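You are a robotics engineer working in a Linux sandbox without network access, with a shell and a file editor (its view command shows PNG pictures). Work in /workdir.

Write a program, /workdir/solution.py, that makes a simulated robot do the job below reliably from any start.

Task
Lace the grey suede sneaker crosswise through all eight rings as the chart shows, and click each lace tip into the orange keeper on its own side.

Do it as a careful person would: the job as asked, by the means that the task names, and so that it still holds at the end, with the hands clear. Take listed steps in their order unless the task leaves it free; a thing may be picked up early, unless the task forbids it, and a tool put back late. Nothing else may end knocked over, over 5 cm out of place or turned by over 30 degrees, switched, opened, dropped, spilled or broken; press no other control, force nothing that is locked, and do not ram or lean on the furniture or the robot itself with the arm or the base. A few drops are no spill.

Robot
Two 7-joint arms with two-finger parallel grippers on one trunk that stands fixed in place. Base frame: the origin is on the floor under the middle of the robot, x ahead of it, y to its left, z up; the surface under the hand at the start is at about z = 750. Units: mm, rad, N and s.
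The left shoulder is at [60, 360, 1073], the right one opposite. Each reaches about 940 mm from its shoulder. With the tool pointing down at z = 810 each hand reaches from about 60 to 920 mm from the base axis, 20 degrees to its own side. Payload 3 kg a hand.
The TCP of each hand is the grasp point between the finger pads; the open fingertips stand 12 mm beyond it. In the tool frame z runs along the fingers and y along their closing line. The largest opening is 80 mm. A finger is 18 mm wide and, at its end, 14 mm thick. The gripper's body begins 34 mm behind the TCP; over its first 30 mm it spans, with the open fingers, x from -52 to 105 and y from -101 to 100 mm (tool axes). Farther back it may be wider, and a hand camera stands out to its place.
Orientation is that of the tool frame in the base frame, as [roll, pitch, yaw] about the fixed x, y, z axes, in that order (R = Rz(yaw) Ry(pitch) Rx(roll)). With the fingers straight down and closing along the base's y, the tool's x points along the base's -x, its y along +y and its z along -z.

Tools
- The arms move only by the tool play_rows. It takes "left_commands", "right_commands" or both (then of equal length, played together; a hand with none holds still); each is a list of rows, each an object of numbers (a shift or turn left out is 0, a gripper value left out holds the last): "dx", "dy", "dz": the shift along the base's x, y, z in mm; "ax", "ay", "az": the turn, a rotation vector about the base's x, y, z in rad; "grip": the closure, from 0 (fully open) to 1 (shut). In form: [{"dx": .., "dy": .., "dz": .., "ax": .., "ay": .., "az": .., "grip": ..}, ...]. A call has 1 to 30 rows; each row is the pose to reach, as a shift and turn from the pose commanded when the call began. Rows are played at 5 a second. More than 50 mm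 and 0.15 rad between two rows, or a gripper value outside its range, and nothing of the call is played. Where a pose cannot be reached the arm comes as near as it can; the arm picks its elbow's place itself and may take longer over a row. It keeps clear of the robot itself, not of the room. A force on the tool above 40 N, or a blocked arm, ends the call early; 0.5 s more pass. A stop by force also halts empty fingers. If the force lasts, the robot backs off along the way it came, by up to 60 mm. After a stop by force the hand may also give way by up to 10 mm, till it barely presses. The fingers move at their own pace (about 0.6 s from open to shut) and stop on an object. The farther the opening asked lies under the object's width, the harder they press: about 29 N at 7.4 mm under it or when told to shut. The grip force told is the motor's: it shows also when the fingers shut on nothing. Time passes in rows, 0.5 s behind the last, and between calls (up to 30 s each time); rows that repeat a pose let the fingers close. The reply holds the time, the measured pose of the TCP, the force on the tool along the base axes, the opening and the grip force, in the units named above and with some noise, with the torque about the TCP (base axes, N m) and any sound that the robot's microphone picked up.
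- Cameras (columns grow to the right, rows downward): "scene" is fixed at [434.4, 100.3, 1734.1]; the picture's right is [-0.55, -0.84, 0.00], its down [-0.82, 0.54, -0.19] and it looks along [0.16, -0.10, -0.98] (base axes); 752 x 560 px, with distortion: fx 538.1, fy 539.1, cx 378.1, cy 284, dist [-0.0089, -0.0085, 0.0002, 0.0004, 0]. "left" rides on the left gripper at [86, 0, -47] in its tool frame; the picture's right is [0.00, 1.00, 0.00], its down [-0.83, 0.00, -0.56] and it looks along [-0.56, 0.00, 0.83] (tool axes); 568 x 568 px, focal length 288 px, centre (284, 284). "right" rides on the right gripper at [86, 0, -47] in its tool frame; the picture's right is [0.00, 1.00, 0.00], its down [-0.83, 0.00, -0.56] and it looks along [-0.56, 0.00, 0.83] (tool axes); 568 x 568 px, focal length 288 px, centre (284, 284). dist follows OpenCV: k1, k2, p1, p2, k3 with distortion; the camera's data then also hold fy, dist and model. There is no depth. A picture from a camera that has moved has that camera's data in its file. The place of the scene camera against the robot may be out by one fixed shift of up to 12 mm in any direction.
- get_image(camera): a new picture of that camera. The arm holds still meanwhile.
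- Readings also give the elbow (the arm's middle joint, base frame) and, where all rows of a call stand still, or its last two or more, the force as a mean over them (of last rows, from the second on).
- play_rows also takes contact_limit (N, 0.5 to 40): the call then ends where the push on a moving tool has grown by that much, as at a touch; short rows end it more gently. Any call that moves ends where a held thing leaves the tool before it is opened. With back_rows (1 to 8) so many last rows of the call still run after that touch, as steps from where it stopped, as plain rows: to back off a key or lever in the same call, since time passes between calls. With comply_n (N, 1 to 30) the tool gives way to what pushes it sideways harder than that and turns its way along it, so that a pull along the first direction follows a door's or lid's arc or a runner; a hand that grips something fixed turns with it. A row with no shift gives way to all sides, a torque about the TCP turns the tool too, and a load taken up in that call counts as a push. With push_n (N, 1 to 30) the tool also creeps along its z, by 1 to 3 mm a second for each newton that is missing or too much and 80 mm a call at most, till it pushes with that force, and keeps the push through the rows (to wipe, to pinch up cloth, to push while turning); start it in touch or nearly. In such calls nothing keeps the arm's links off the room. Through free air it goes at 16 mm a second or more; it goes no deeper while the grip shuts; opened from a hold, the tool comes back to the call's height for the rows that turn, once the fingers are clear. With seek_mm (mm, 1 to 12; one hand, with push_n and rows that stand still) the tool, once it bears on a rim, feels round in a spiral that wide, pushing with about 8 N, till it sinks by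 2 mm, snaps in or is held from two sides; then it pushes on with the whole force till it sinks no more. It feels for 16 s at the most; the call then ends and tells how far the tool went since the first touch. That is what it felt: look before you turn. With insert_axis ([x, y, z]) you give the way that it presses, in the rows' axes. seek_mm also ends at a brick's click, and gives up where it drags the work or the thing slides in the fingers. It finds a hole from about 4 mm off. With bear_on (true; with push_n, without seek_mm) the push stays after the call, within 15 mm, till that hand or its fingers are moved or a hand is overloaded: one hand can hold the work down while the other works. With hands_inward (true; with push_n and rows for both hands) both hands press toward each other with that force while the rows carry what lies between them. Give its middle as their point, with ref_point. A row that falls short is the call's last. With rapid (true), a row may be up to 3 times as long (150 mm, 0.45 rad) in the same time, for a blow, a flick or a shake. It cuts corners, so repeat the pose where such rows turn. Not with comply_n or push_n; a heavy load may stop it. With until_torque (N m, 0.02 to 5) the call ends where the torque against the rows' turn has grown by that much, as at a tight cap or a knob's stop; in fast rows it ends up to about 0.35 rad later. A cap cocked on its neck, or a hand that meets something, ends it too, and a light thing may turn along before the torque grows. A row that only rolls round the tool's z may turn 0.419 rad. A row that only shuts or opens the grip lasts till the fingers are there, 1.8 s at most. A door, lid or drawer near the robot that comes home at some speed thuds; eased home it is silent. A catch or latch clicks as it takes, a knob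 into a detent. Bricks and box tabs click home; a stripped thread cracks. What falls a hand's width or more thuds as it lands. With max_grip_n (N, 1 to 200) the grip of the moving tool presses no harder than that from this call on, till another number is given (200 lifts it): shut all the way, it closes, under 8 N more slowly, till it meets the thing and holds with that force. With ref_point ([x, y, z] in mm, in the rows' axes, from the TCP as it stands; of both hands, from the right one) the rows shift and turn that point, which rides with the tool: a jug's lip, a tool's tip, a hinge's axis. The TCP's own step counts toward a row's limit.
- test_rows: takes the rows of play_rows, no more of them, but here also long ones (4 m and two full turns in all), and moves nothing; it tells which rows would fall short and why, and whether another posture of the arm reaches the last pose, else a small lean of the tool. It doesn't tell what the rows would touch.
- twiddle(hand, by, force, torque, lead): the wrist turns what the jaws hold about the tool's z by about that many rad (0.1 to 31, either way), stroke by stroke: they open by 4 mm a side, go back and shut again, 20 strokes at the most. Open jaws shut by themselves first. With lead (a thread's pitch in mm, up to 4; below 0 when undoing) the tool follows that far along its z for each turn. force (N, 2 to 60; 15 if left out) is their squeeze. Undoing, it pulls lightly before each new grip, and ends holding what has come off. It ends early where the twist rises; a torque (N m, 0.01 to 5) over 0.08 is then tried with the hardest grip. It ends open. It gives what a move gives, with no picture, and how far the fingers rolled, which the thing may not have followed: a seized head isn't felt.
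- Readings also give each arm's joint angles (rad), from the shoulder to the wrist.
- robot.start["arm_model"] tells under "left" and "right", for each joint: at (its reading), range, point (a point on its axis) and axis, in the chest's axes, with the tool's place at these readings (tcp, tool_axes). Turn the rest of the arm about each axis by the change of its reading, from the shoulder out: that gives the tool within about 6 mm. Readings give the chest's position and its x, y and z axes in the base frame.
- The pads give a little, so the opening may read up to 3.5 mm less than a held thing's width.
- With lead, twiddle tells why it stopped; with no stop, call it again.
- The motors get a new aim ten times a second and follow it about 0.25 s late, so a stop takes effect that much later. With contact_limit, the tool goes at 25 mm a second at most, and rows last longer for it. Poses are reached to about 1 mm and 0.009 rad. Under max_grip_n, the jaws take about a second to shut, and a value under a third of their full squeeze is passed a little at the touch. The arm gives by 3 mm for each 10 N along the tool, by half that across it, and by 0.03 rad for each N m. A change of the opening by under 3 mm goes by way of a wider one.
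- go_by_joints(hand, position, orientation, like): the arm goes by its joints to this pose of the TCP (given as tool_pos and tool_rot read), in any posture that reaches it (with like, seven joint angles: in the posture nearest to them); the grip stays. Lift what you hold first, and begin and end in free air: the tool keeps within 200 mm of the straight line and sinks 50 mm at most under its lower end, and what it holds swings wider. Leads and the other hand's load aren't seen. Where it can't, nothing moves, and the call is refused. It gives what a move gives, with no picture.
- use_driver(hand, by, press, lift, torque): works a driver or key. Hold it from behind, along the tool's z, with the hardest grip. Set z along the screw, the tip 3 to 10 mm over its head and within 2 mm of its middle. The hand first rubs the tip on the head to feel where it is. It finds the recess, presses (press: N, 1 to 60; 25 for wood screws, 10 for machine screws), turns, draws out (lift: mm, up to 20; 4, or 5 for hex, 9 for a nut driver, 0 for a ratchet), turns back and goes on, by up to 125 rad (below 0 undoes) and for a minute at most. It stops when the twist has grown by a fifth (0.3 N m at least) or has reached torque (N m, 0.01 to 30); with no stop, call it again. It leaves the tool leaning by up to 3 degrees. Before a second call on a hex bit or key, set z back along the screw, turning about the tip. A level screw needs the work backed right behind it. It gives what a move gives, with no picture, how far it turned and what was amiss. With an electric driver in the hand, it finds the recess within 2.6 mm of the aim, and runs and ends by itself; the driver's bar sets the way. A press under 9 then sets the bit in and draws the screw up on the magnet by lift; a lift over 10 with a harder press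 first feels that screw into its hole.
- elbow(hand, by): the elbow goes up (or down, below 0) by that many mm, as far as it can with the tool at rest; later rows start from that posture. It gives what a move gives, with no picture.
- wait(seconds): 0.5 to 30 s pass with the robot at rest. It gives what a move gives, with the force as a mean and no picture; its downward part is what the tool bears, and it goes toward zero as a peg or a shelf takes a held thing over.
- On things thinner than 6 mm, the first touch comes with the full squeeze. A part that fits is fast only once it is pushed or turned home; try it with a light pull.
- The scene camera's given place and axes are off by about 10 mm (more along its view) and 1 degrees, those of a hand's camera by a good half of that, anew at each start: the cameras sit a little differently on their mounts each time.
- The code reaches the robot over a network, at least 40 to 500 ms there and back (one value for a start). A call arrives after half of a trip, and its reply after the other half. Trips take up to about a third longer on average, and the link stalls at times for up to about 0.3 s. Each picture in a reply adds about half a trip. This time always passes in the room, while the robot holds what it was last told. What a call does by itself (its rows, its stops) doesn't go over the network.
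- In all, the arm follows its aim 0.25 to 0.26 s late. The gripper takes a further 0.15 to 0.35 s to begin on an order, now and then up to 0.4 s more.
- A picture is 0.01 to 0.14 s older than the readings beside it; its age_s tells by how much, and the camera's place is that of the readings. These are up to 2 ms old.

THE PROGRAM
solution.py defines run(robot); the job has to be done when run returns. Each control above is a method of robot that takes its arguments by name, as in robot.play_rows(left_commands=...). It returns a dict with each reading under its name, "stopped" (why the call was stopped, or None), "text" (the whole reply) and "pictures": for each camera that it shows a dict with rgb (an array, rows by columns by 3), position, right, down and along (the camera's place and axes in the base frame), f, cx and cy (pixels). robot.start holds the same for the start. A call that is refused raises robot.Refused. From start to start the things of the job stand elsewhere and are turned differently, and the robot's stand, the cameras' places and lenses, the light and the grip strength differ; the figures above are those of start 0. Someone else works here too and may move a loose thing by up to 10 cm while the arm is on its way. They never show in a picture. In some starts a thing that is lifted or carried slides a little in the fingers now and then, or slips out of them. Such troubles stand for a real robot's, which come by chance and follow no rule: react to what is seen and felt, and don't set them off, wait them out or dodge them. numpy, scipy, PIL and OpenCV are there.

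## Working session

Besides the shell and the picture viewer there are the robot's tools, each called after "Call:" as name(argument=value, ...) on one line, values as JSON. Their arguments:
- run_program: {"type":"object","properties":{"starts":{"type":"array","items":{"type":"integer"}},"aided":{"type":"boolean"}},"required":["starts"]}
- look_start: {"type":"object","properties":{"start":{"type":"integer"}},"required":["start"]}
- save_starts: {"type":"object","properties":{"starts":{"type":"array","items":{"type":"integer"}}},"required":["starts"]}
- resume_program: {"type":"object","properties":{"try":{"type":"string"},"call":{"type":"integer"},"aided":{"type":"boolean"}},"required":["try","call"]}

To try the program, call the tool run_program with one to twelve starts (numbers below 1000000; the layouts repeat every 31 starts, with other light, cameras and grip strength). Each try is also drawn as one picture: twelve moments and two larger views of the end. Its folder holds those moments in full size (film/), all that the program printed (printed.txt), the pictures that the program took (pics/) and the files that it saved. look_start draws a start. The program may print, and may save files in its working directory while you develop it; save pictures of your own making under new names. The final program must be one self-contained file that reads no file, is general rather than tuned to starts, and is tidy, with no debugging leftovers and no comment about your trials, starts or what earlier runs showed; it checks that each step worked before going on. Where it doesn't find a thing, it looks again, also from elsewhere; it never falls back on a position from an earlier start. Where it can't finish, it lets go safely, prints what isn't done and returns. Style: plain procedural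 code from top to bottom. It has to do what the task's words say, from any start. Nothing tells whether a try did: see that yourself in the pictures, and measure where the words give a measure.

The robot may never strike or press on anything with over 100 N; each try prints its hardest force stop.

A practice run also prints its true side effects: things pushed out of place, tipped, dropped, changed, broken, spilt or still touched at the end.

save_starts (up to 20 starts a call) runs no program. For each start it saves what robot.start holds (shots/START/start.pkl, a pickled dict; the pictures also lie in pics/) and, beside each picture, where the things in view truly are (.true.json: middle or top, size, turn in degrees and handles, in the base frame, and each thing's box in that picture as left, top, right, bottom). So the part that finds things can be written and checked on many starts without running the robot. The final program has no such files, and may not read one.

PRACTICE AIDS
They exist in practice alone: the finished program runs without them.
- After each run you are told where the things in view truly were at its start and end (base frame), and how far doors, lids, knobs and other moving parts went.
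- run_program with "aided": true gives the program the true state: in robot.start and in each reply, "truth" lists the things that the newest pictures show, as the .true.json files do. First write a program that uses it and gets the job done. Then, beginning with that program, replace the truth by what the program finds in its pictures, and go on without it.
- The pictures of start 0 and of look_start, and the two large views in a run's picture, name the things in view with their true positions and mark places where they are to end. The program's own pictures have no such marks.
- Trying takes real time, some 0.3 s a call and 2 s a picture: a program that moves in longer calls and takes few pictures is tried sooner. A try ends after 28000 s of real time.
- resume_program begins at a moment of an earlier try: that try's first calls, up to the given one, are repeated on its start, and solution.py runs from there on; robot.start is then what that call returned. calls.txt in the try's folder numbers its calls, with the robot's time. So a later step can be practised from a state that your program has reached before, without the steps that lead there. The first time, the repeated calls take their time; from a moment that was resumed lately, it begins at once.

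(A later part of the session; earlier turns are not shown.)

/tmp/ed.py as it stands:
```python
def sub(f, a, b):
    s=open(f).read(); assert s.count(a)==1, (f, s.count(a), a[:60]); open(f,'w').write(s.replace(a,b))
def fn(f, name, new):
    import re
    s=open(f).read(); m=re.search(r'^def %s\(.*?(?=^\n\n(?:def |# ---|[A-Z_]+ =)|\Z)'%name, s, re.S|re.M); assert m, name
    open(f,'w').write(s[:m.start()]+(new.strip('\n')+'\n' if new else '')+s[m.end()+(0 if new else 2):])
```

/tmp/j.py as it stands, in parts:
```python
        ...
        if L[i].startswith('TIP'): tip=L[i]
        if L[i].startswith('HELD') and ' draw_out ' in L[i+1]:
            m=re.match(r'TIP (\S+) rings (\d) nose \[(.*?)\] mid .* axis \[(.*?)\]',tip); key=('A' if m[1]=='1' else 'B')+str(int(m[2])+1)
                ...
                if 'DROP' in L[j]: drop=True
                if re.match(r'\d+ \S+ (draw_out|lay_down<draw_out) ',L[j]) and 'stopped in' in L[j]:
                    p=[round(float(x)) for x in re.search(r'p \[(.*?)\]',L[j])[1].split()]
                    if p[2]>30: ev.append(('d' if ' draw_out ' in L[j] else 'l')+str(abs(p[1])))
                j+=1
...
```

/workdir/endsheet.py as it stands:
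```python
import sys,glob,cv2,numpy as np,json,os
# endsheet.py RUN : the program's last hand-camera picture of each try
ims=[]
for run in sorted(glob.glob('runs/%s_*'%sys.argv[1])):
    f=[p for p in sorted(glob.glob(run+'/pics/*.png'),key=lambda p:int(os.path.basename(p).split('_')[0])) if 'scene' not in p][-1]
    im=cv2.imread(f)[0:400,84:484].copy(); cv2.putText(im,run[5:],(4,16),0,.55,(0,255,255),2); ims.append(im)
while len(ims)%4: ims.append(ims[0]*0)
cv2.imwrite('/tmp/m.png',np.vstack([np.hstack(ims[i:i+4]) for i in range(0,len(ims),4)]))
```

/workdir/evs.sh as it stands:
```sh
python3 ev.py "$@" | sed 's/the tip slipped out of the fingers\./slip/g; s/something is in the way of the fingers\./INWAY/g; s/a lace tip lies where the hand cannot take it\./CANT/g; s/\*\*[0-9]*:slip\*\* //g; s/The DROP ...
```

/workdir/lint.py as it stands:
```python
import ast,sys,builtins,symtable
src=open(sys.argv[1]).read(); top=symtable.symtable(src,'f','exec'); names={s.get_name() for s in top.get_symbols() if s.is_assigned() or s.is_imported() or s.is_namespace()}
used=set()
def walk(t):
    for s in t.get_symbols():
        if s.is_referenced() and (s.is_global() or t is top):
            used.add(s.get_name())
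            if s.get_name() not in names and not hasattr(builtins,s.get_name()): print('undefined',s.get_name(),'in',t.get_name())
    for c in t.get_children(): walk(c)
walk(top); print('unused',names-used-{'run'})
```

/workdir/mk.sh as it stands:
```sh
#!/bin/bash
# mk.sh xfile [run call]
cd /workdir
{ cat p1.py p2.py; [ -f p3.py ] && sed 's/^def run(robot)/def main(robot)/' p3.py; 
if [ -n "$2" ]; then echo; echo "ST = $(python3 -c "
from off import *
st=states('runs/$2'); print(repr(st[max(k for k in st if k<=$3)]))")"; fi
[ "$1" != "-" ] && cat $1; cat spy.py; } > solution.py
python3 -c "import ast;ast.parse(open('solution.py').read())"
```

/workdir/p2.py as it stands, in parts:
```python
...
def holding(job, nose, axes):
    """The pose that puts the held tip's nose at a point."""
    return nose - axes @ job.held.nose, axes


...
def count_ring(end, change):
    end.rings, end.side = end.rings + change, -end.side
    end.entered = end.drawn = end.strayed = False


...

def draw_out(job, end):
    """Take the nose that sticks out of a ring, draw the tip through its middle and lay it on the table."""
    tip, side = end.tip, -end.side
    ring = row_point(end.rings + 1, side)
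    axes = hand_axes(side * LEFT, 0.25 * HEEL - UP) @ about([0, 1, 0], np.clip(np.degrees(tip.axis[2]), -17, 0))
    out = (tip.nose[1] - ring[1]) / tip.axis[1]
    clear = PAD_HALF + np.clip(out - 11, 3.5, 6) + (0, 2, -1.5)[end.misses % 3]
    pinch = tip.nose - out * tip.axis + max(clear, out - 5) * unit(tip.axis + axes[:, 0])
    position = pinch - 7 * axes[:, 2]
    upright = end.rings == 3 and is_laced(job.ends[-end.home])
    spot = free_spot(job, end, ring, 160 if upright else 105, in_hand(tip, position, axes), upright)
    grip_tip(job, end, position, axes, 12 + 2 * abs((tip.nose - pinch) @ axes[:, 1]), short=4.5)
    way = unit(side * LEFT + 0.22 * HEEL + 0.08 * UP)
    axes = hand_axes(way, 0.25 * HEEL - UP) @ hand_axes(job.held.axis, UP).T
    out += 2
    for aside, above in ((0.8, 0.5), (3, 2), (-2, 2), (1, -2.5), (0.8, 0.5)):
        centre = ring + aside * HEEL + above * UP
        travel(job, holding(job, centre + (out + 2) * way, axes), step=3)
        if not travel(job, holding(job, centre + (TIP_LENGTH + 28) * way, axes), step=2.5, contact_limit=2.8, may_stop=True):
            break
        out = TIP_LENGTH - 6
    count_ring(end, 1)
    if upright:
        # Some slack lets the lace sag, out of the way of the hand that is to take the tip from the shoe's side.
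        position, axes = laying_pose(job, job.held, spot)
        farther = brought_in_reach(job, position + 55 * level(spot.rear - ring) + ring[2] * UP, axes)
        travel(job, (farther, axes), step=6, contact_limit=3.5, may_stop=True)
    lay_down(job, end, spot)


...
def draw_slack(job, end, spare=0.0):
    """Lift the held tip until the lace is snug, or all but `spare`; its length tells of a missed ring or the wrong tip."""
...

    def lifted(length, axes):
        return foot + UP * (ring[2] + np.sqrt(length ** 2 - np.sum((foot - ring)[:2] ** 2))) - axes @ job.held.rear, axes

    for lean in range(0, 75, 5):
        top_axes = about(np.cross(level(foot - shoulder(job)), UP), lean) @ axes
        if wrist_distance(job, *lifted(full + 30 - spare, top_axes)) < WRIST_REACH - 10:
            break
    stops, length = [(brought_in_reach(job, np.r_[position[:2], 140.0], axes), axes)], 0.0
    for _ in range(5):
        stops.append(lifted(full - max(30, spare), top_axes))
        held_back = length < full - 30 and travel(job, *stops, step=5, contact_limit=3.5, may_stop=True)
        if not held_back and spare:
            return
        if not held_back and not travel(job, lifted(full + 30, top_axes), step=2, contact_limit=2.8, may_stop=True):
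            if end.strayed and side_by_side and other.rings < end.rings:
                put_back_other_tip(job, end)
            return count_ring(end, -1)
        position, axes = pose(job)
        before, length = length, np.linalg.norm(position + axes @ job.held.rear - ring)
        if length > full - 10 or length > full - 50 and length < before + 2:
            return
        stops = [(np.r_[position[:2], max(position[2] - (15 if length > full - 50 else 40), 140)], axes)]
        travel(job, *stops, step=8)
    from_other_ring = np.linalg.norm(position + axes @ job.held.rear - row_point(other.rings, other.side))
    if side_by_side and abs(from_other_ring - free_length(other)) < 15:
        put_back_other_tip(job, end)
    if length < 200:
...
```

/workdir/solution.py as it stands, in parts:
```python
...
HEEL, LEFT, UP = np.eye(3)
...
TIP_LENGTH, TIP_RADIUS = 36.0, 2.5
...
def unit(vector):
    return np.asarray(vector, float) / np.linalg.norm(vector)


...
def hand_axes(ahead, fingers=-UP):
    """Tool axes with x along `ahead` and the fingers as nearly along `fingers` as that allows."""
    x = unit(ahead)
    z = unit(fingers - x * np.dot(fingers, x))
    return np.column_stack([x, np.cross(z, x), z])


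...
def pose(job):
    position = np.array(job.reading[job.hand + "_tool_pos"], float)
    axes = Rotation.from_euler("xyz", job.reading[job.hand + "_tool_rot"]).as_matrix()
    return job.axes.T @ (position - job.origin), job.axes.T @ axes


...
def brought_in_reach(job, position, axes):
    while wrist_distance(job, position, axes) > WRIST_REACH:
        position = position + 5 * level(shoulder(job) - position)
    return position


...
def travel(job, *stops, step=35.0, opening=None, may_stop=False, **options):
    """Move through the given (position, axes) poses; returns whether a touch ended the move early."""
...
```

```bash
cd /workdir; for i in 1 2 3; do cp p$i.py old/p${i}_036.py; done; cat > /tmp/e.py <<'EOF'
import sys; sys.path.insert(0,'/tmp')
from ed import *
sub('p2.py','''    way = unit(side * LEFT + 0.22 * HEEL + 0.08 * UP)
    axes = hand_axes(way, 0.25 * HEEL - UP) @ hand_axes(job.held.axis, UP).T
    out += 2
    for aside, above in ((0.8, 0.5), (3, 2), (-2, 2), (1, -2.5), (0.8, 0.5)):
        centre = ring + aside * HEEL + above * UP
        travel(job, holding(job, centre + (out + 2) * way, axes), step=3)
        if not travel(job, holding(job, centre + (TIP_LENGTH + 28) * way, axes), step=2.5, contact_limit=2.8, may_stop=True):
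            break
        out = TIP_LENGTH - 6
    count_ring(end, 1)
''','''    pull_through(job, ring, out + 4)
    count_ring(end, 1)
''')
sub('p2.py','''def draw_out(job, end):
''','''def pull_through(job, ring, out):
    """Pull the held tip, its nose `out` of the ring, clear of it; the hand gives way to the rim and tries another line if it catches."""
    way = unit(np.sign(ring[1]) * LEFT + 0.22 * HEEL + 0.08 * UP)
    axes = hand_axes(way, 0.25 * HEEL - UP) @ hand_axes(job.held.axis, UP).T
    for aside, above, limit in ((0.5, -0.7, 2.8), (0.5, -2.5, 2.8), (-1.5, -1.5, 2.8), (2.5, -1.5, 2.8), (0.5, 0.5, 2.8), (0.5, -1.5, 4.5)):
        centre = ring + aside * HEEL + above * UP
        travel(job, holding(job, centre + out * way, axes), step=3, comply_n=1)
        clear = holding(job, centre + (TIP_LENGTH + 28) * way, axes)
        if not travel(job, clear, step=2.5, contact_limit=limit, comply_n=1, may_stop=True):
            return
        position, now_axes = pose(job)
        out = np.clip((position + now_axes @ job.held.nose - centre) @ way - 3, out, TIP_LENGTH - 4)


def draw_out(job, end):
''')
sub('p2.py','''    stops, length = [(brought_in_reach(job, np.r_[position[:2], 140.0], axes), axes)], 0.0''',
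'''    stops, length = [(brought_in_reach(job, np.r_[position[:2], max(position[2], 140.0)], axes), axes)], 0.0''')
sub('p2.py','''            return count_ring(end, -1)
''','''            count_ring(end, -1)
            return draw_slack(job, end, spare=0.0 if end.rings else 140.0)
''')
EOF
python3 /tmp/e.py; sed -i "s/' draw_out ' in L\[i+1\]/'draw_out ' in L[i+1]/; s/(draw_out|lay_down<draw_out)/(draw_out|pull_through<draw_out|lay_down<draw_out)/; s/'d' if ' draw_out ' in L\[j\] else 'l'/'l' if 'lay_down' in L[j] else 'd'/" /tmp/j.py; ./mk.sh -; python3 lint.py solution.py | tail -5
```

```text
unused {'pickle', 'restore'}
```

Call:
run_program(starts=[200,201,202,203,204,205,206,207,208,209,210,211], aided=true)

```text
start 200: the program ran to its end; ended at 1225 s after 629 calls; force stops 0; side effects: none; picture: runs/041_start200/film.png
truly, at the start (base frame, mm): white shoelace middle [719.0, -17.0, 757.0]; brass lace tip middle [667.0, 76.0, 753.0], turned -144.0 degrees; white shoelace middle [521.0, -162.0, 757.0]; brass lace tip middle [448.0, -83.0, 753.0], turned -144.0 degrees; grey suede sneaker middle [615.0, -82.0, 812.0], turned -144.0 degrees; lacing chart middle [870.0, -313.0, 892.0], turned -119.0 degrees; brown card box lid flap middle [954.0, 254.0, 751.0], turned to 0.0 degrees (shut 90.0, open 0.0)
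truly, at the end (base frame, mm): white shoelace middle [635.0, -79.0, 833.0]; brass lace tip middle [652.0, -111.0, 883.0], turned 53.0 degrees; white shoelace middle [598.0, -89.0, 836.0]; brass lace tip middle [631.0, -127.0, 883.0], turned -38.0 degrees
truly, parts that move: brown card box lid flap turns from 90 (shut) to 0 (open) degrees: 0 at the start, 0 to 0 on the way, 0 at the end; brown card box lid turns from 90 (shut) to 0 (open) degrees: 0 at the start, 0 to 0 on the way, 0 at the end; brown card box left lid wing turns from 90 (shut) to 0 (open) degrees: 0 at the start, 0 to 0 on the way, 0 at the end; brown card box right lid wing turns from 90 (shut) to 0 (open) degrees: 0 at the start, 0 to 0 on the way, 0 at the end; brown card box back wall turns from 90 (shut) to 0 (open) degrees: -0 at the start, -0 to -0 on the way, -0 at the end; brown card box right back ear turns from 90 (shut) to 0 (open) degrees: 0 at the start, 0 to 0 on the way, 0 at the end; brown card box left back ear turns from 90 (shut) to 0 (open) degrees: 0 at the start, 0 to 0 on the way, 0 at the end; brown card box right side turns from 90 (shut) to 0 (open) degrees: 0 at the start, 0 to 0 on the way, 0 at the end
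[(4, True), (4, True)]
calls 629 cpu 13

start 201: the program ran to its end; ended at 1336 s after 688 calls; force stops 0; side effects: none; picture: runs/041_start201/film.png
truly, at the start (base frame, mm): white shoelace middle [696.0, 78.0, 757.0]; brass lace tip middle [613.0, 146.0, 753.0], turned -123.0 degrees; white shoelace middle [562.0, -128.0, 757.0]; brass lace tip middle [466.0, -80.0, 753.0], turned -123.0 degrees; lacing chart middle [796.0, -295.0, 892.0], turned -134.0 degrees; grey suede sneaker middle [621.0, -20.0, 812.0], turned -123.0 degrees
truly, at the end (base frame, mm): white shoelace middle [625.0, -4.0, 838.0]; brass lace tip middle [662.0, -33.0, 883.0], turned 89.0 degrees; white shoelace middle [605.0, -33.0, 839.0]; brass lace tip middle [649.0, -55.0, 883.0], turned 25.0 degrees
truly, parts that move: brown card box lid flap turns from 90 (shut) to 0 (open) degrees: 0 at the start, 0 to 0 on the way, 0 at the end; brown card box lid turns from 90 (shut) to 0 (open) degrees: 0 at the start, 0 to 0 on the way, 0 at the end; brown card box left lid wing turns from 90 (shut) to 0 (open) degrees: 0 at the start, 0 to 0 on the way, 0 at the end; brown card box right lid wing turns from 90 (shut) to 0 (open) degrees: 0 at the start, 0 to 0 on the way, 0 at the end; brown card box right back ear turns from 90 (shut) to 0 (open) degrees: 0 at the start, 0 to 0 on the way, 0 at the end; brown card box back wall turns from 90 (shut) to 0 (open) degrees: -0 at the start, -0 to -0 on the way, -0 at the end; brown card box left back ear turns from 90 (shut) to 0 (open) degrees: 0 at the start, 0 to 0 on the way, 0 at the end; brown card box right side turns from 90 (shut) to 0 (open) degrees: 0 at the start, 0 to 0 on the way, 0 at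 the end
[(4, True), (4, True)]
calls 688 cpu 19

start 202: the program ran to its end; ended at 1139 s after 601 calls; force stops 0; side effects: none; picture: runs/041_start202/film.png
truly, at the start (base frame, mm): white shoelace middle [755.0, 167.0, 757.0]; brass lace tip middle [672.0, 234.0, 753.0], turned -122.0 degrees; white shoelace middle [625.0, -41.0, 757.0]; brass lace tip middle [528.0, 5.0, 753.0], turned -122.0 degrees; grey suede sneaker middle [682.0, 68.0, 812.0], turned -122.0 degrees
truly, at the end (base frame, mm): white shoelace middle [696.0, 80.0, 835.0]; brass lace tip middle [725.0, 56.0, 883.0], turned 28.0 degrees; white shoelace middle [679.0, 47.0, 829.0]; brass lace tip middle [712.0, 34.0, 883.0], turned -115.0 degrees
truly, parts that move: brown card box lid flap turns from 90 (shut) to 0 (open) degrees: 0 at the start, 0 to 0 on the way, 0 at the end; brown card box right lid wing turns from 90 (shut) to 0 (open) degrees: 0 at the start, 0 to 0 on the way, 0 at the end; brown card box lid turns from 90 (shut) to 0 (open) degrees: 0 at the start, 0 to 0 on the way, 0 at the end; brown card box left lid wing turns from 90 (shut) to 0 (open) degrees: 0 at the start, 0 to 0 on the way, 0 at the end; brown card box back wall turns from 90 (shut) to 0 (open) degrees: -0 at the start, -0 to -0 on the way, -0 at the end; brown card box right back ear turns from 90 (shut) to 0 (open) degrees: 0 at the start, 0 to 0 on the way, 0 at the end; brown card box left back ear turns from 90 (shut) to 0 (open) degrees: 0 at the start, 0 to 0 on the way, 0 at the end; brown card box right side turns from 90 (shut) to 0 (open) degrees: 0 at the start, 0 to 0 on the way, 0 at the end
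[(4, True), (4, True)]
calls 601 cpu 12

start 203: the program ran to its end; ended at 1880 s after 975 calls; force stops 0; side effects: none; picture: runs/041_start203/film.png
truly, at the start (base frame, mm): white shoelace middle [615.0, -61.0, 757.0]; brass lace tip middle [526.0, -1.0, 753.0], turned -117.0 degrees; white shoelace middle [503.0, -279.0, 757.0]; brass lace tip middle [402.0, -241.0, 753.0], turned -117.0 degrees; grey suede sneaker middle [550.0, -166.0, 812.0], turned -117.0 degrees; brown card box lid flap middle [884.0, 183.0, 751.0], turned to 0.0 degrees (shut 90.0, open 0.0); brown card box right lid wing middle [875.0, 317.0, 751.0], turned to 0.0 degrees (shut 90.0, open 0.0); brown card box lid middle [948.0, 248.0, 751.0], turned to 0.0 degrees (shut 90.0, open 0.0); lacing chart middle [762.0, -403.0, 892.0], turned -139.0 degrees
truly, at the end (base frame, mm): white shoelace middle [554.0, -146.0, 833.0]; brass lace tip middle [597.0, -173.0, 883.0], turned -45.0 degrees; white shoelace middle [544.0, -184.0, 829.0]; brass lace tip middle [585.0, -196.0, 883.0], turned -151.0 degrees
truly, parts that move: brown card box lid flap turns from 90 (shut) to 0 (open) degrees: 0 at the start, 0 to 0 on the way, 0 at the end; brown card box right lid wing turns from 90 (shut) to 0 (open) degrees: 0 at the start, 0 to 0 on the way, 0 at the end; brown card box lid turns from 90 (shut) to 0 (open) degrees: 0 at the start, 0 to 0 on the way, 0 at the end; brown card box left lid wing turns from 90 (shut) to 0 (open) degrees: 0 at the start, 0 to 0 on the way, 0 at the end; brown card box right back ear turns from 90 (shut) to 0 (open) degrees: 0 at the start, 0 to 0 on the way, 0 at the end; brown card box back wall turns from 90 (shut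) to 0 (open) degrees: -0 at the start, -0 to -0 on the way, -0 at the end; brown card box left back ear turns from 90 (shut) to 0 (open) degrees: 0 at the start, 0 to 0 on the way, 0 at the end; brown card box right side turns from 90 (shut) to 0 (open) degrees: 0 at the start, 0 to 0 on the way, 0 at the end
[(4, True), (4, True)]
calls 975 cpu 41

start 204: the program ran to its end; ended at 2233 s after 1226 calls; force stops 0; side effects: none; picture: runs/041_start204/film.png
truly, at the start (base frame, mm): white shoelace middle [773.0, 146.0, 757.0]; brass lace tip middle [684.0, 205.0, 753.0], turned -117.0 degrees; white shoelace middle [663.0, -73.0, 757.0]; brass lace tip middle [562.0, -36.0, 753.0], turned -117.0 degrees; grey suede sneaker middle [710.0, 41.0, 812.0], turned -117.0 degrees; lacing chart middle [969.0, -139.0, 892.0], turned -143.0 degrees
truly, at the end (base frame, mm): white shoelace middle [637.0, 37.0, 819.0]; brass lace tip middle [433.0, -18.0, 753.0], turned -71.0 degrees; white shoelace middle [694.0, 28.0, 828.0]; brass lace tip middle [781.0, 34.0, 850.0], turned -127.0 degrees
truly, parts that move: brown card box lid flap turns from 90 (shut) to 0 (open) degrees: 0 at the start, 0 to 0 on the way, 0 at the end; brown card box lid turns from 90 (shut) to 0 (open) degrees: 0 at the start, 0 to 0 on the way, 0 at the end; brown card box left lid wing turns from 90 (shut) to 0 (open) degrees: 0 at the start, 0 to 0 on the way, 0 at the end; brown card box right lid wing turns from 90 (shut) to 0 (open) degrees: 0 at the start, 0 to 0 on the way, 0 at the end; brown card box back wall turns from 90 (shut) to 0 (open) degrees: -0 at the start, -0 to -0 on the way, -0 at the end; brown card box left back ear turns from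 90 (shut) to 0 (open) degrees: 0 at the start, 0 to 0 on the way, 0 at the end
[(4, False), (4, False)]
calls 1226 cpu 37

start 205: the program ran to its end; ended at 1245 s after 619 calls; force stops 0; side effects: none; picture: runs/041_start205/film.png
truly, at the start (base frame, mm): white shoelace middle [776.0, 91.0, 757.0]; brass lace tip middle [746.0, 194.0, 753.0], turned -157.0 degrees; white shoelace middle [549.0, -3.0, 757.0]; brass lace tip middle [497.0, 90.0, 753.0], turned -157.0 degrees; grey suede sneaker middle [659.0, 53.0, 812.0], turned -157.0 degrees; lacing chart middle [891.0, -161.0, 892.0], turned -142.0 degrees; brown card box lid flap middle [954.0, 325.0, 751.0], turned to 0.0 degrees (shut 90.0, open 0.0)
truly, at the end (base frame, mm): white shoelace middle [679.0, 57.0, 829.0]; brass lace tip middle [689.0, 14.0, 883.0], turned -79.0 degrees; white shoelace middle [653.0, 32.0, 835.0]; brass lace tip middle [665.0, 4.0, 883.0], turned -150.0 degrees
truly, parts that move: brown card box lid flap turns from 90 (shut) to 0 (open) degrees: 0 at the start, 0 to 0 on the way, 0 at the end; brown card box right lid wing turns from 90 (shut) to 0 (open) degrees: 0 at the start, 0 to 0 on the way, 0 at the end; brown card box lid turns from 90 (shut) to 0 (open) degrees: 0 at the start, 0 to 0 on the way, 0 at the end; brown card box left lid wing turns from 90 (shut) to 0 (open) degrees: 0 at the start, 0 to 0 on the way, 0 at the end; brown card box back wall turns from 90 (shut) to 0 (open) degrees: -0 at the start, -0 to -0 on the way, -0 at the end; brown card box right back ear turns from 90 (shut) to 0 (open) degrees: 0 at the start, 0 to 0 on the way, 0 at the end; brown card box left back ear turns from 90 (shut) to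 0 (open) degrees: 0 at the start, 0 to 0 on the way, 0 at the end; brown card box right side turns from 90 (shut) to 0 (open) degrees: 0 at the start, 0 to 0 on the way, 0 at the end
[(4, True), (4, True)]
calls 619 cpu 13

start 206: the program ran to its end; ended at 1224 s after 583 calls; force stops 0; side effects: none; picture: runs/041_start206/film.png
truly, at the start (base frame, mm): white shoelace middle [765.0, 45.0, 757.0]; brass lace tip middle [681.0, 112.0, 753.0], turned -122.0 degrees; white shoelace middle [635.0, -163.0, 757.0]; brass lace tip middle [539.0, -117.0, 753.0], turned -122.0 degrees; grey suede sneaker middle [692.0, -54.0, 812.0], turned -122.0 degrees; lacing chart middle [966.0, -179.0, 892.0], turned -128.0 degrees
truly, at the end (base frame, mm): white shoelace middle [703.0, -38.0, 829.0]; brass lace tip middle [735.0, -66.0, 883.0], turned 118.0 degrees; white shoelace middle [690.0, -75.0, 829.0]; brass lace tip middle [722.0, -88.0, 883.0], turned -121.0 degrees
truly, parts that move: brown card box lid flap turns from 90 (shut) to 0 (open) degrees: 0 at the start, 0 to 0 on the way, 0 at the end; brown card box lid turns from 90 (shut) to 0 (open) degrees: 0 at the start, 0 to 0 on the way, 0 at the end; brown card box left lid wing turns from 90 (shut) to 0 (open) degrees: 0 at the start, 0 to 0 on the way, 0 at the end; brown card box back wall turns from 90 (shut) to 0 (open) degrees: -0 at the start, -0 to -0 on the way, -0 at the end; brown card box right lid wing turns from 90 (shut) to 0 (open) degrees: 0 at the start, 0 to 0 on the way, 0 at the end; brown card box left back ear turns from 90 (shut) to 0 (open) degrees: 0 at the start, 0 to 0 on the way, 0 at the end; brown card box right back ear turns from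 90 (shut) to 0 (open) degrees: 0 at the start, 0 to 0 on the way, 0 at the end; brown card box right side turns from 90 (shut) to 0 (open) degrees: 0 at the start, 0 to 0 on the way, 0 at the end
[(4, True), (4, True)]
calls 583 cpu 13

start 207: the program ran to its end; ended at 1134 s after 571 calls; force stops 0; side effects: none; picture: runs/041_start207/film.png
truly, at the start (base frame, mm): white shoelace middle [787.0, 132.0, 757.0]; brass lace tip middle [691.0, 179.0, 753.0], turned -110.0 degrees; white shoelace middle [705.0, -99.0, 757.0]; brass lace tip middle [600.0, -75.0, 753.0], turned -110.0 degrees; grey suede sneaker middle [737.0, 19.0, 812.0], turned -110.0 degrees; lacing chart middle [926.0, -256.0, 892.0], turned -142.0 degrees
truly, at the end (base frame, mm): white shoelace middle [746.0, 38.0, 828.0]; brass lace tip middle [783.0, 17.0, 883.0], turned -177.0 degrees; white shoelace middle [726.0, 3.0, 836.0]; brass lace tip middle [774.0, -8.0, 883.0], turned -74.0 degrees
truly, parts that move: brown card box lid flap turns from 90 (shut) to 0 (open) degrees: 0 at the start, 0 to 0 on the way, 0 at the end; brown card box right lid wing turns from 90 (shut) to 0 (open) degrees: 0 at the start, 0 to 0 on the way, 0 at the end; brown card box lid turns from 90 (shut) to 0 (open) degrees: 0 at the start, 0 to 0 on the way, 0 at the end; brown card box left lid wing turns from 90 (shut) to 0 (open) degrees: 0 at the start, 0 to 0 on the way, 0 at the end; brown card box right back ear turns from 90 (shut) to 0 (open) degrees: 0 at the start, 0 to 0 on the way, 0 at the end; brown card box back wall turns from 90 (shut) to 0 (open) degrees: -0 at the start, -0 to -0 on the way, -0 at the end; brown card box left back ear turns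 from 90 (shut) to 0 (open) degrees: 0 at the start, 0 to 0 on the way, 0 at the end; brown card box right side turns from 90 (shut) to 0 (open) degrees: 0 at the start, 0 to 0 on the way, 0 at the end
[(4, True), (4, True)]
calls 571 cpu 12

start 208: the program ran to its end; ended at 1097 s after 547 calls; force stops 0; side effects: none; picture: runs/041_start208/film.png
truly, at the start (base frame, mm): white shoelace middle [694.0, 54.0, 757.0]; brass lace tip middle [625.0, 135.0, 753.0], turned -133.0 degrees; white shoelace middle [526.0, -126.0, 757.0]; brass lace tip middle [440.0, -62.0, 753.0], turned -133.0 degrees; grey suede sneaker middle [603.0, -29.0, 812.0], turned -133.0 degrees; brown card box lid flap middle [919.0, 289.0, 751.0], turned to 0.0 degrees (shut 90.0, open 0.0); brown card box right lid wing middle [910.0, 422.0, 751.0], turned to 0.0 degrees (shut 90.0, open 0.0)
truly, at the end (base frame, mm): white shoelace middle [618.0, -18.0, 834.0]; brass lace tip middle [643.0, -49.0, 883.0], turned 1.0 degrees; white shoelace middle [589.0, -39.0, 840.0]; brass lace tip middle [625.0, -68.0, 883.0], turned -96.0 degrees
truly, parts that move: brown card box lid flap turns from 90 (shut) to 0 (open) degrees: 0 at the start, 0 to 0 on the way, 0 at the end; brown card box right lid wing turns from 90 (shut) to 0 (open) degrees: 0 at the start, 0 to 0 on the way, 0 at the end; brown card box lid turns from 90 (shut) to 0 (open) degrees: 0 at the start, 0 to 0 on the way, 0 at the end; brown card box left lid wing turns from 90 (shut) to 0 (open) degrees: 0 at the start, 0 to 0 on the way, 0 at the end; brown card box back wall turns from 90 (shut) to 0 (open) degrees: -0 at the start, -0 to -0 on the way, -0 at the end; brown card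 box right back ear turns from 90 (shut) to 0 (open) degrees: 0 at the start, 0 to 0 on the way, 0 at the end; brown card box left back ear turns from 90 (shut) to 0 (open) degrees: 0 at the start, 0 to 0 on the way, 0 at the end; brown card box right side turns from 90 (shut) to 0 (open) degrees: 0 at the start, 0 to 0 on the way, 0 at the end
[(4, True), (4, True)]
calls 547 cpu 11

start 209: the program ran to its end; ended at 1194 s after 583 calls; force stops 0; side effects: none; picture: runs/041_start209/film.png
truly, at the start (base frame, mm): white shoelace middle [742.0, 74.0, 757.0]; brass lace tip middle [663.0, 146.0, 753.0], turned -125.0 degrees; white shoelace middle [600.0, -126.0, 757.0]; brass lace tip middle [506.0, -74.0, 753.0], turned -125.0 degrees; grey suede sneaker middle [664.0, -20.0, 812.0], turned -125.0 degrees; lacing chart middle [936.0, -207.0, 892.0], turned -148.0 degrees
truly, at the end (base frame, mm): white shoelace middle [679.0, -8.0, 835.0]; brass lace tip middle [705.0, -34.0, 883.0], turned 88.0 degrees; white shoelace middle [650.0, -31.0, 840.0]; brass lace tip middle [690.0, -55.0, 883.0], turned -63.0 degrees
truly, parts that move: brown card box lid flap turns from 90 (shut) to 0 (open) degrees: 0 at the start, 0 to 0 on the way, 0 at the end; brown card box right lid wing turns from 90 (shut) to 0 (open) degrees: 0 at the start, 0 to 0 on the way, 0 at the end; brown card box lid turns from 90 (shut) to 0 (open) degrees: 0 at the start, 0 to 0 on the way, 0 at the end; brown card box left lid wing turns from 90 (shut) to 0 (open) degrees: 0 at the start, 0 to 0 on the way, 0 at the end; brown card box right back ear turns from 90 (shut) to 0 (open) degrees: 0 at the start, 0 to 0 on the way, 0 at the end;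 brown card box back wall turns from 90 (shut) to 0 (open) degrees: -0 at the start, -0 to -0 on the way, -0 at the end; brown card box left back ear turns from 90 (shut) to 0 (open) degrees: 0 at the start, 0 to 0 on the way, 0 at the end; brown card box right side turns from 90 (shut) to 0 (open) degrees: 0 at the start, 0 to 0 on the way, 0 at the end
[(4, True), (4, True)]
calls 583 cpu 12

start 210: the program ran to its end; ended at 1132 s after 570 calls; force stops 0; side effects: none; picture: runs/041_start210/film.png
truly, at the start (base frame, mm): white shoelace middle [668.0, 54.0, 757.0]; brass lace tip middle [591.0, 128.0, 753.0], turned -128.0 degrees; white shoelace middle [519.0, -141.0, 757.0]; brass lace tip middle [427.0, -86.0, 753.0], turned -127.0 degrees; grey suede sneaker middle [586.0, -38.0, 812.0], turned -127.0 degrees; lacing chart middle [885.0, -185.0, 892.0], turned -147.0 degrees
truly, at the end (base frame, mm): white shoelace middle [610.0, -33.0, 829.0]; brass lace tip middle [633.0, -57.0, 883.0], turned 169.0 degrees; white shoelace middle [578.0, -57.0, 834.0]; brass lace tip middle [617.0, -78.0, 883.0], turned -100.0 degrees
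truly, parts that move: brown card box lid flap turns from 90 (shut) to 0 (open) degrees: 0 at the start, 0 to 0 on the way, 0 at the end; brown card box lid turns from 90 (shut) to 0 (open) degrees: 0 at the start, 0 to 0 on the way, 0 at the end; brown card box left lid wing turns from 90 (shut) to 0 (open) degrees: 0 at the start, 0 to 0 on the way, 0 at the end; brown card box back wall turns from 90 (shut) to 0 (open) degrees: -0 at the start, -0 to -0 on the way, -0 at the end; brown card box right lid wing turns from 90 (shut) to 0 (open) degrees: 0 at the start, 0 to 0 on the way, 0 at the end; brown card box right back ear turns from 90 (shut) to 0 (open) degrees: 0 at the start, 0 to 0 on the way, 0 at the end; brown card box left back ear turns from 90 (shut) to 0 (open) degrees: 0 at the start, 0 to 0 on the way, 0 at the end; brown card box right side turns from 90 (shut) to 0 (open) degrees: 0 at the start, 0 to 0 on the way, 0 at the end
[(4, True), (4, True)]
calls 570 cpu 11

start 211: the program ran to its end; ended at 1226 s after 580 calls; force stops 2, the hardest at 40 N; side effects: none; picture: runs/041_start211/film.png
truly, at the start (base frame, mm): white shoelace middle [807.0, -174.0, 757.0]; brass lace tip middle [777.0, -72.0, 753.0], turned -157.0 degrees; white shoelace middle [581.0, -270.0, 757.0]; brass lace tip middle [528.0, -177.0, 753.0], turned -157.0 degrees; grey suede sneaker middle [690.0, -213.0, 812.0], turned -157.0 degrees
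truly, at the end (base frame, mm): white shoelace middle [710.0, -207.0, 828.0]; brass lace tip middle [719.0, -248.0, 883.0], turned -116.0 degrees; white shoelace middle [675.0, -228.0, 828.0]; brass lace tip middle [695.0, -258.0, 883.0], turned -130.0 degrees
truly, parts that move: brown card box lid flap turns from 90 (shut) to 0 (open) degrees: 0 at the start, 0 to 0 on the way, 0 at the end; brown card box lid turns from 90 (shut) to 0 (open) degrees: 0 at the start, 0 to 0 on the way, 0 at the end; brown card box left lid wing turns from 90 (shut) to 0 (open) degrees: 0 at the start, 0 to 0 on the way, 0 at the end; brown card box right lid wing turns from 90 (shut) to 0 (open) degrees: 0 at the start, 0 to 0 on the way, 0 at the end
[(4, True), (4, True)]
calls 580 cpu 12
```

```bash
cd /workdir; cp old/final_034.py solution.py; ls runs | tail -1
```

```text
041_start211
```

```bash
cd /workdir; bash evs.sh $(ls runs | grep ^041) | cut -c1-1800; python3 /tmp/j.py 041; python3 endsheet.py 041
```

```text
== 041_start200
26:A0(-157,135) A0r 62:lower_!(-103,-40,95) *62:INWAY* A0r 93:A1(-103,-213,6) 115:push_n!(-81,12,102) A1r 146:A2(-79,161) A2r 202:A3(-23,-158) A3r 259:A4(-28,166) 286:B0(-157,-135) B0r 333:B1(-102,176) B1r 390:B2(-82,-162) B2r 443:B3(-124,152) *462:the tip has slid in the fingers.* 509:B3(-288,263) B3r 548:pull_t!(-22,-49,114) 565:B4(-124,-198) len-7 shoe2.9 584:snap 595:A4(-144,332) 614:press_!(-6,24,152) 623:snap
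== 041_start201
26:A0(-157,135) A0r 80:A1(-103,-212) 106:push_n!(-84,3,104) 107:push_n!(-84,3,104) 108:push_n!(-84,3,104) A1r 148:A2(-78,162) 171:push_n!(-57,-14,113) A2r 202:A3(-18,-165) A3r 257:A4(-25,163) len-7 285:B0(-158,-135) B0r 323:pull_t!(-95,74,90) 325:pull_t!(-95,72,89) 327:pull_t!(-97,73,90) 341:B1(-103,161) shoe2.8 B1r 395:B2(-79,-159) B2r 450:B3(-98,152) B3r 521:B4(-74,-306) SHIFT 546:B4(-144,-290) 571:snap 582:A4(-63,351) SHIFT 592:lower_!(-65,335,19) *593:MISSED* 603:A4(-61,350) SHIFT *613:MISSED* 627:A4(-59,350) HAUL 649:haul_l!(-70,149,343) 662:A4(-125,292) 678:snap
== 041_start202
26:A0(-158,135) 43:push_n!(-113,0,97) 56:push_n!(-110,-6,99) A0r 89:A1(-102,-211) A1r 145:A2(-80,157) A2r 204:A3(-8,-162) A3r 248:pull_t!(-15,73,111) 270:A4(-36,166) 297:B0(-158,-136) B0r 347:B1(-131,155) B1r 403:B2(-78,-161) B2r 457:B3(-96,165) 482:push_n!(-32,-16,119) B3r 518:B4(-66,-224) 540:snap 551:A4(-90,351) SHIFT 578:A4(-108,312) 595:snap
== 041_start203
26:A0(-157,136) A0r 83:A1(-226,-100) A1r 138:A2(-81,171) A2r 200:A3(-219,-104) A3r 253:A4(-28,161) 280:B0(-158,-134) 299:push_n!(-110,9,96) 300:push_n!(-110,9,96) B0r *318:NOTCLOSED* B0r 354:B1(-109,158) B1r 417:B2(-107,-156) B2r 470:B3(-103,144) B3r 534:B4(-201,-143) *561:MISSED* shoe? 638:B4(25,-51,58) HAUL SHIFT 784:NOTIP HAUL 804:haul_l!(-115,-93,332) 821:B4(-286,-54) SHIFT 847:B4(-215,-158) 869:snap 880:A4(-102,353) SHIFT 914:A4(10,329) HAUL 935:haul_l!(-54,143,335) 951:A4(-74,331) 969:snap
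== 041_start204
26:A0(-157,135) A0r 74:A1(-102,-214) A1r 127:A2(-79,166) 154:push_n!(-57,-7,113) A2r 186:A3(-23,-158) A3r 230:pull_t!(-15,75,113) 232:pull_t!(-15,74,114) 234:pull_t!(-17,74,115) 236:pull_t!(-17,62,114) 250:A4(-28,172) 278:B0(-158,-134) B0r 327:B1(-102,163) B1r 379:B2(-79,-164) B2r 434:B3(-104,147) B3r 493:B4(-67,-221) shoe? 600:B4(11,17,112) HAUL 628:haul_l!(-74,-68,381) 631:haul_l!(-257,-161,90) 641:B4(-267,-152) shoe? *660:the keeper is not where it was.* shoe? 694:B4(-279,-190) shoe? *714:the keeper is not where it was.* shoe? 748:B4(-262,-164) shoe? *768:the keeper is not where it was.* shoe? 802:B4(-264,-165) shoe? *821:the keeper is not where it was.* shoe? 855:B4(-264,-165) shoe? *876:the keeper is not where it was.* shoe? 910:B4(-278,-192) shoe? *929:the keeper is not where it was.* shoe? 963:B4(-279,-190) shoe? *982:the keeper is not where it was.* shoe? 1016:B4(-262,-163) shoe? *1036:the keeper is not where it was.* shoe? 1070:B4(-262,-164) shoe? *1091:the keeper is not where it was.* shoe? 1125:B4(-264,-166) shoe? *1146:the keeper is not where it was.* shoe? 1180:B4(-264,-165) shoe? *1199:the keeper is not where it was.* shoe? ND ND
== 041_start205
26:A0(-158,135) A0r 73:A1(-103,-213) 94:push_n!(-84,-2,105) 95:push_n!(-84,-2,105) A1r 135:A2(-77,163) *153:the tip has slid in the fingers.* 175:A2(-163,224) A2r 225:A3(-22,-167) A3r 280:A4(-38,159) len-9 308:B0(-157,-135) shoe3.1 B0r 360:B1(-36,175) B1r 414:B2(-77,-163) B2r 472:B3(-50,162) B3r 536:B4(-66,-218,7) SHIFT 561:B4(-90,-219) len-22 shoe2.9 582:press_!(1,-21,152) 585:press_!(1,-20,152) 589:snap 596:A4(-228,248) 613:snap
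== 041_start206
26:A0(-158,135) A0r 73:A1(-104,-212) A1r 124:A2(-80,161) A2r 176:A3(-110,-213) A3r 218:pull_t!(-22,49,113) 220:pull_t!(-20,53,112) 222:pull_t!(-20,59,114) 236:A4(-41,160) 263:B0(-157,-135) B0r 311:B1(-102,159) B1r 363:B2(-80,-158) B2r 415:B3(-112,140) B3r 473:B4(-67,-221) 492:snap 503:A4(-113,352) SHIFT 534:A4(-123,330) SHIFT 558:A4(-116,273) 577:snap
== 041_start207
26:A0(-158,135) A0r 78:A1(-104,-212) A1r 132:A2(-79,159) A2r 190:A3(-110,-214) A3r 246:A4(-27,179) 274:B0(-158,-135) shoe2.7 B0r 327:B1(-104,160) B1r 382:B2(-77,-161) B2r 434:B3(-116,148) B3r 475:lower_!(-25,-43,108) 490:B4(-86,-216) 508:snap 519:A4(-115,341) SHIFT 546:A4(-25,216) 565:snap
== 041_start208
26:A0(-157,135) A0r 77:A1(-106,-212) A1r 132:A2(-78,161) A2r 184:A3(-25,-154) A3r 244:A4(-30,179) 269:B0(-157,-135) B0r 318:B1(-116,160) B1r 374:B2(-77,-158) B2r 433:B3(-22,172) B3r 491:B4(-125,-199) len-7 511:snap 522:A4(-172,328) 541:snap
== 041_start209
26:A0(-157,135) A0r 73:A1(-102,-214) A1r 115:pull_t!(-68,75,101) 117:pull_t!(-69,75,98) 119:pull_t!(-69,75,100) 133:A2(-79,162) A2r 189:A3(-25,-155) 213:push_n!(-34,7,120) A3r 246:A4(-26,163) 271:B0(-157,-135) B0r 331:B1(-108,162) B1r 384:B2(-77,-164) B2r 440:B3(-106,147) 461:push_n!(-32,-12,118) 462:push_n!(-32,-15,119) B3r 498:B4(-54,-200) 518:snap 529:A4(-108,352) SHIFT 556:A4(-17,224) 577:snap
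== 041_start210
26:A0(-157,135) A0r 78:A1(-102,-211) 103:push_n!(-83,7,103) 104:push_n!(-82,8,103) A1r 137:A2(-78,176) A2r 182:pull_t!(-47,-57,108) 196:A3(-23,-153) A3r 251:A4(-25,166) 278:B0(-158,-135) shoe3.8 B0r 329:B1(-96,159) B1r 386:B2(-77,-159) B2r 443:B3(-114,140) B3r 508:B4(-67,-248) len-15 shoe4.1 534:snap 545:A4(-169,332) 564:snap
== 041_start211
27:A0(-158,135) SHIFT 51:A0(-274,114) A0r 101:A1(-100,-212) A1r 152:A2(-78,154) A2r 208:A3(-23,-157) A3r 268:A4(-24,154) 294:B0(-157,-135) B0r 347:B1(-104,168) B1r 399:B2(-72,-160) 404:lower_!40N(-64,-128,12) B2r 453:B3(-48,157) 461:close_!40N(-58,125,12) B3r 519:B4(-67,-242) 542:press_!(-7,-23,144) 542:snap 553:A4(-264,159) 574:snap
041:200 547 B4 -18.8 -43.7 99.6 | 23. -95. -23. | d49 -> 4 316
041:201 322 B1 -99.5 44.9 78.2 | 22. 98. -1. | d74 d72 d73 -> 1 535
041:202 247 A4 -22.2 45.6 99.5 | 18. 96. -20. | d73 -> 4 324
041:204 229 A4 -18.2 45.5 99.7 | 31. 93. -17. | d75 d74 d74 d62 -> 4 323
041:206 217 A4 -19.2 43.8 99.3 | 25. 95. -18. | d49 d53 d59 -> 4 324
041:209 114 A2 -72.4 44.1 89.6 | 26. 96. 10. | d75 d75 d75 -> 2 465
041:210 181 A3 -46.1 -43.6 95.7 | 30. -95. -4. | d57 -> 3 395
{'A1': [12, 0], 'A2': [12, 1], 'A3': [12, 1], 'A4': [12, 3], 'B1': [12, 1], 'B2': [12, 0], 'B3': [12, 0], 'B4': [12, 1]}
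```

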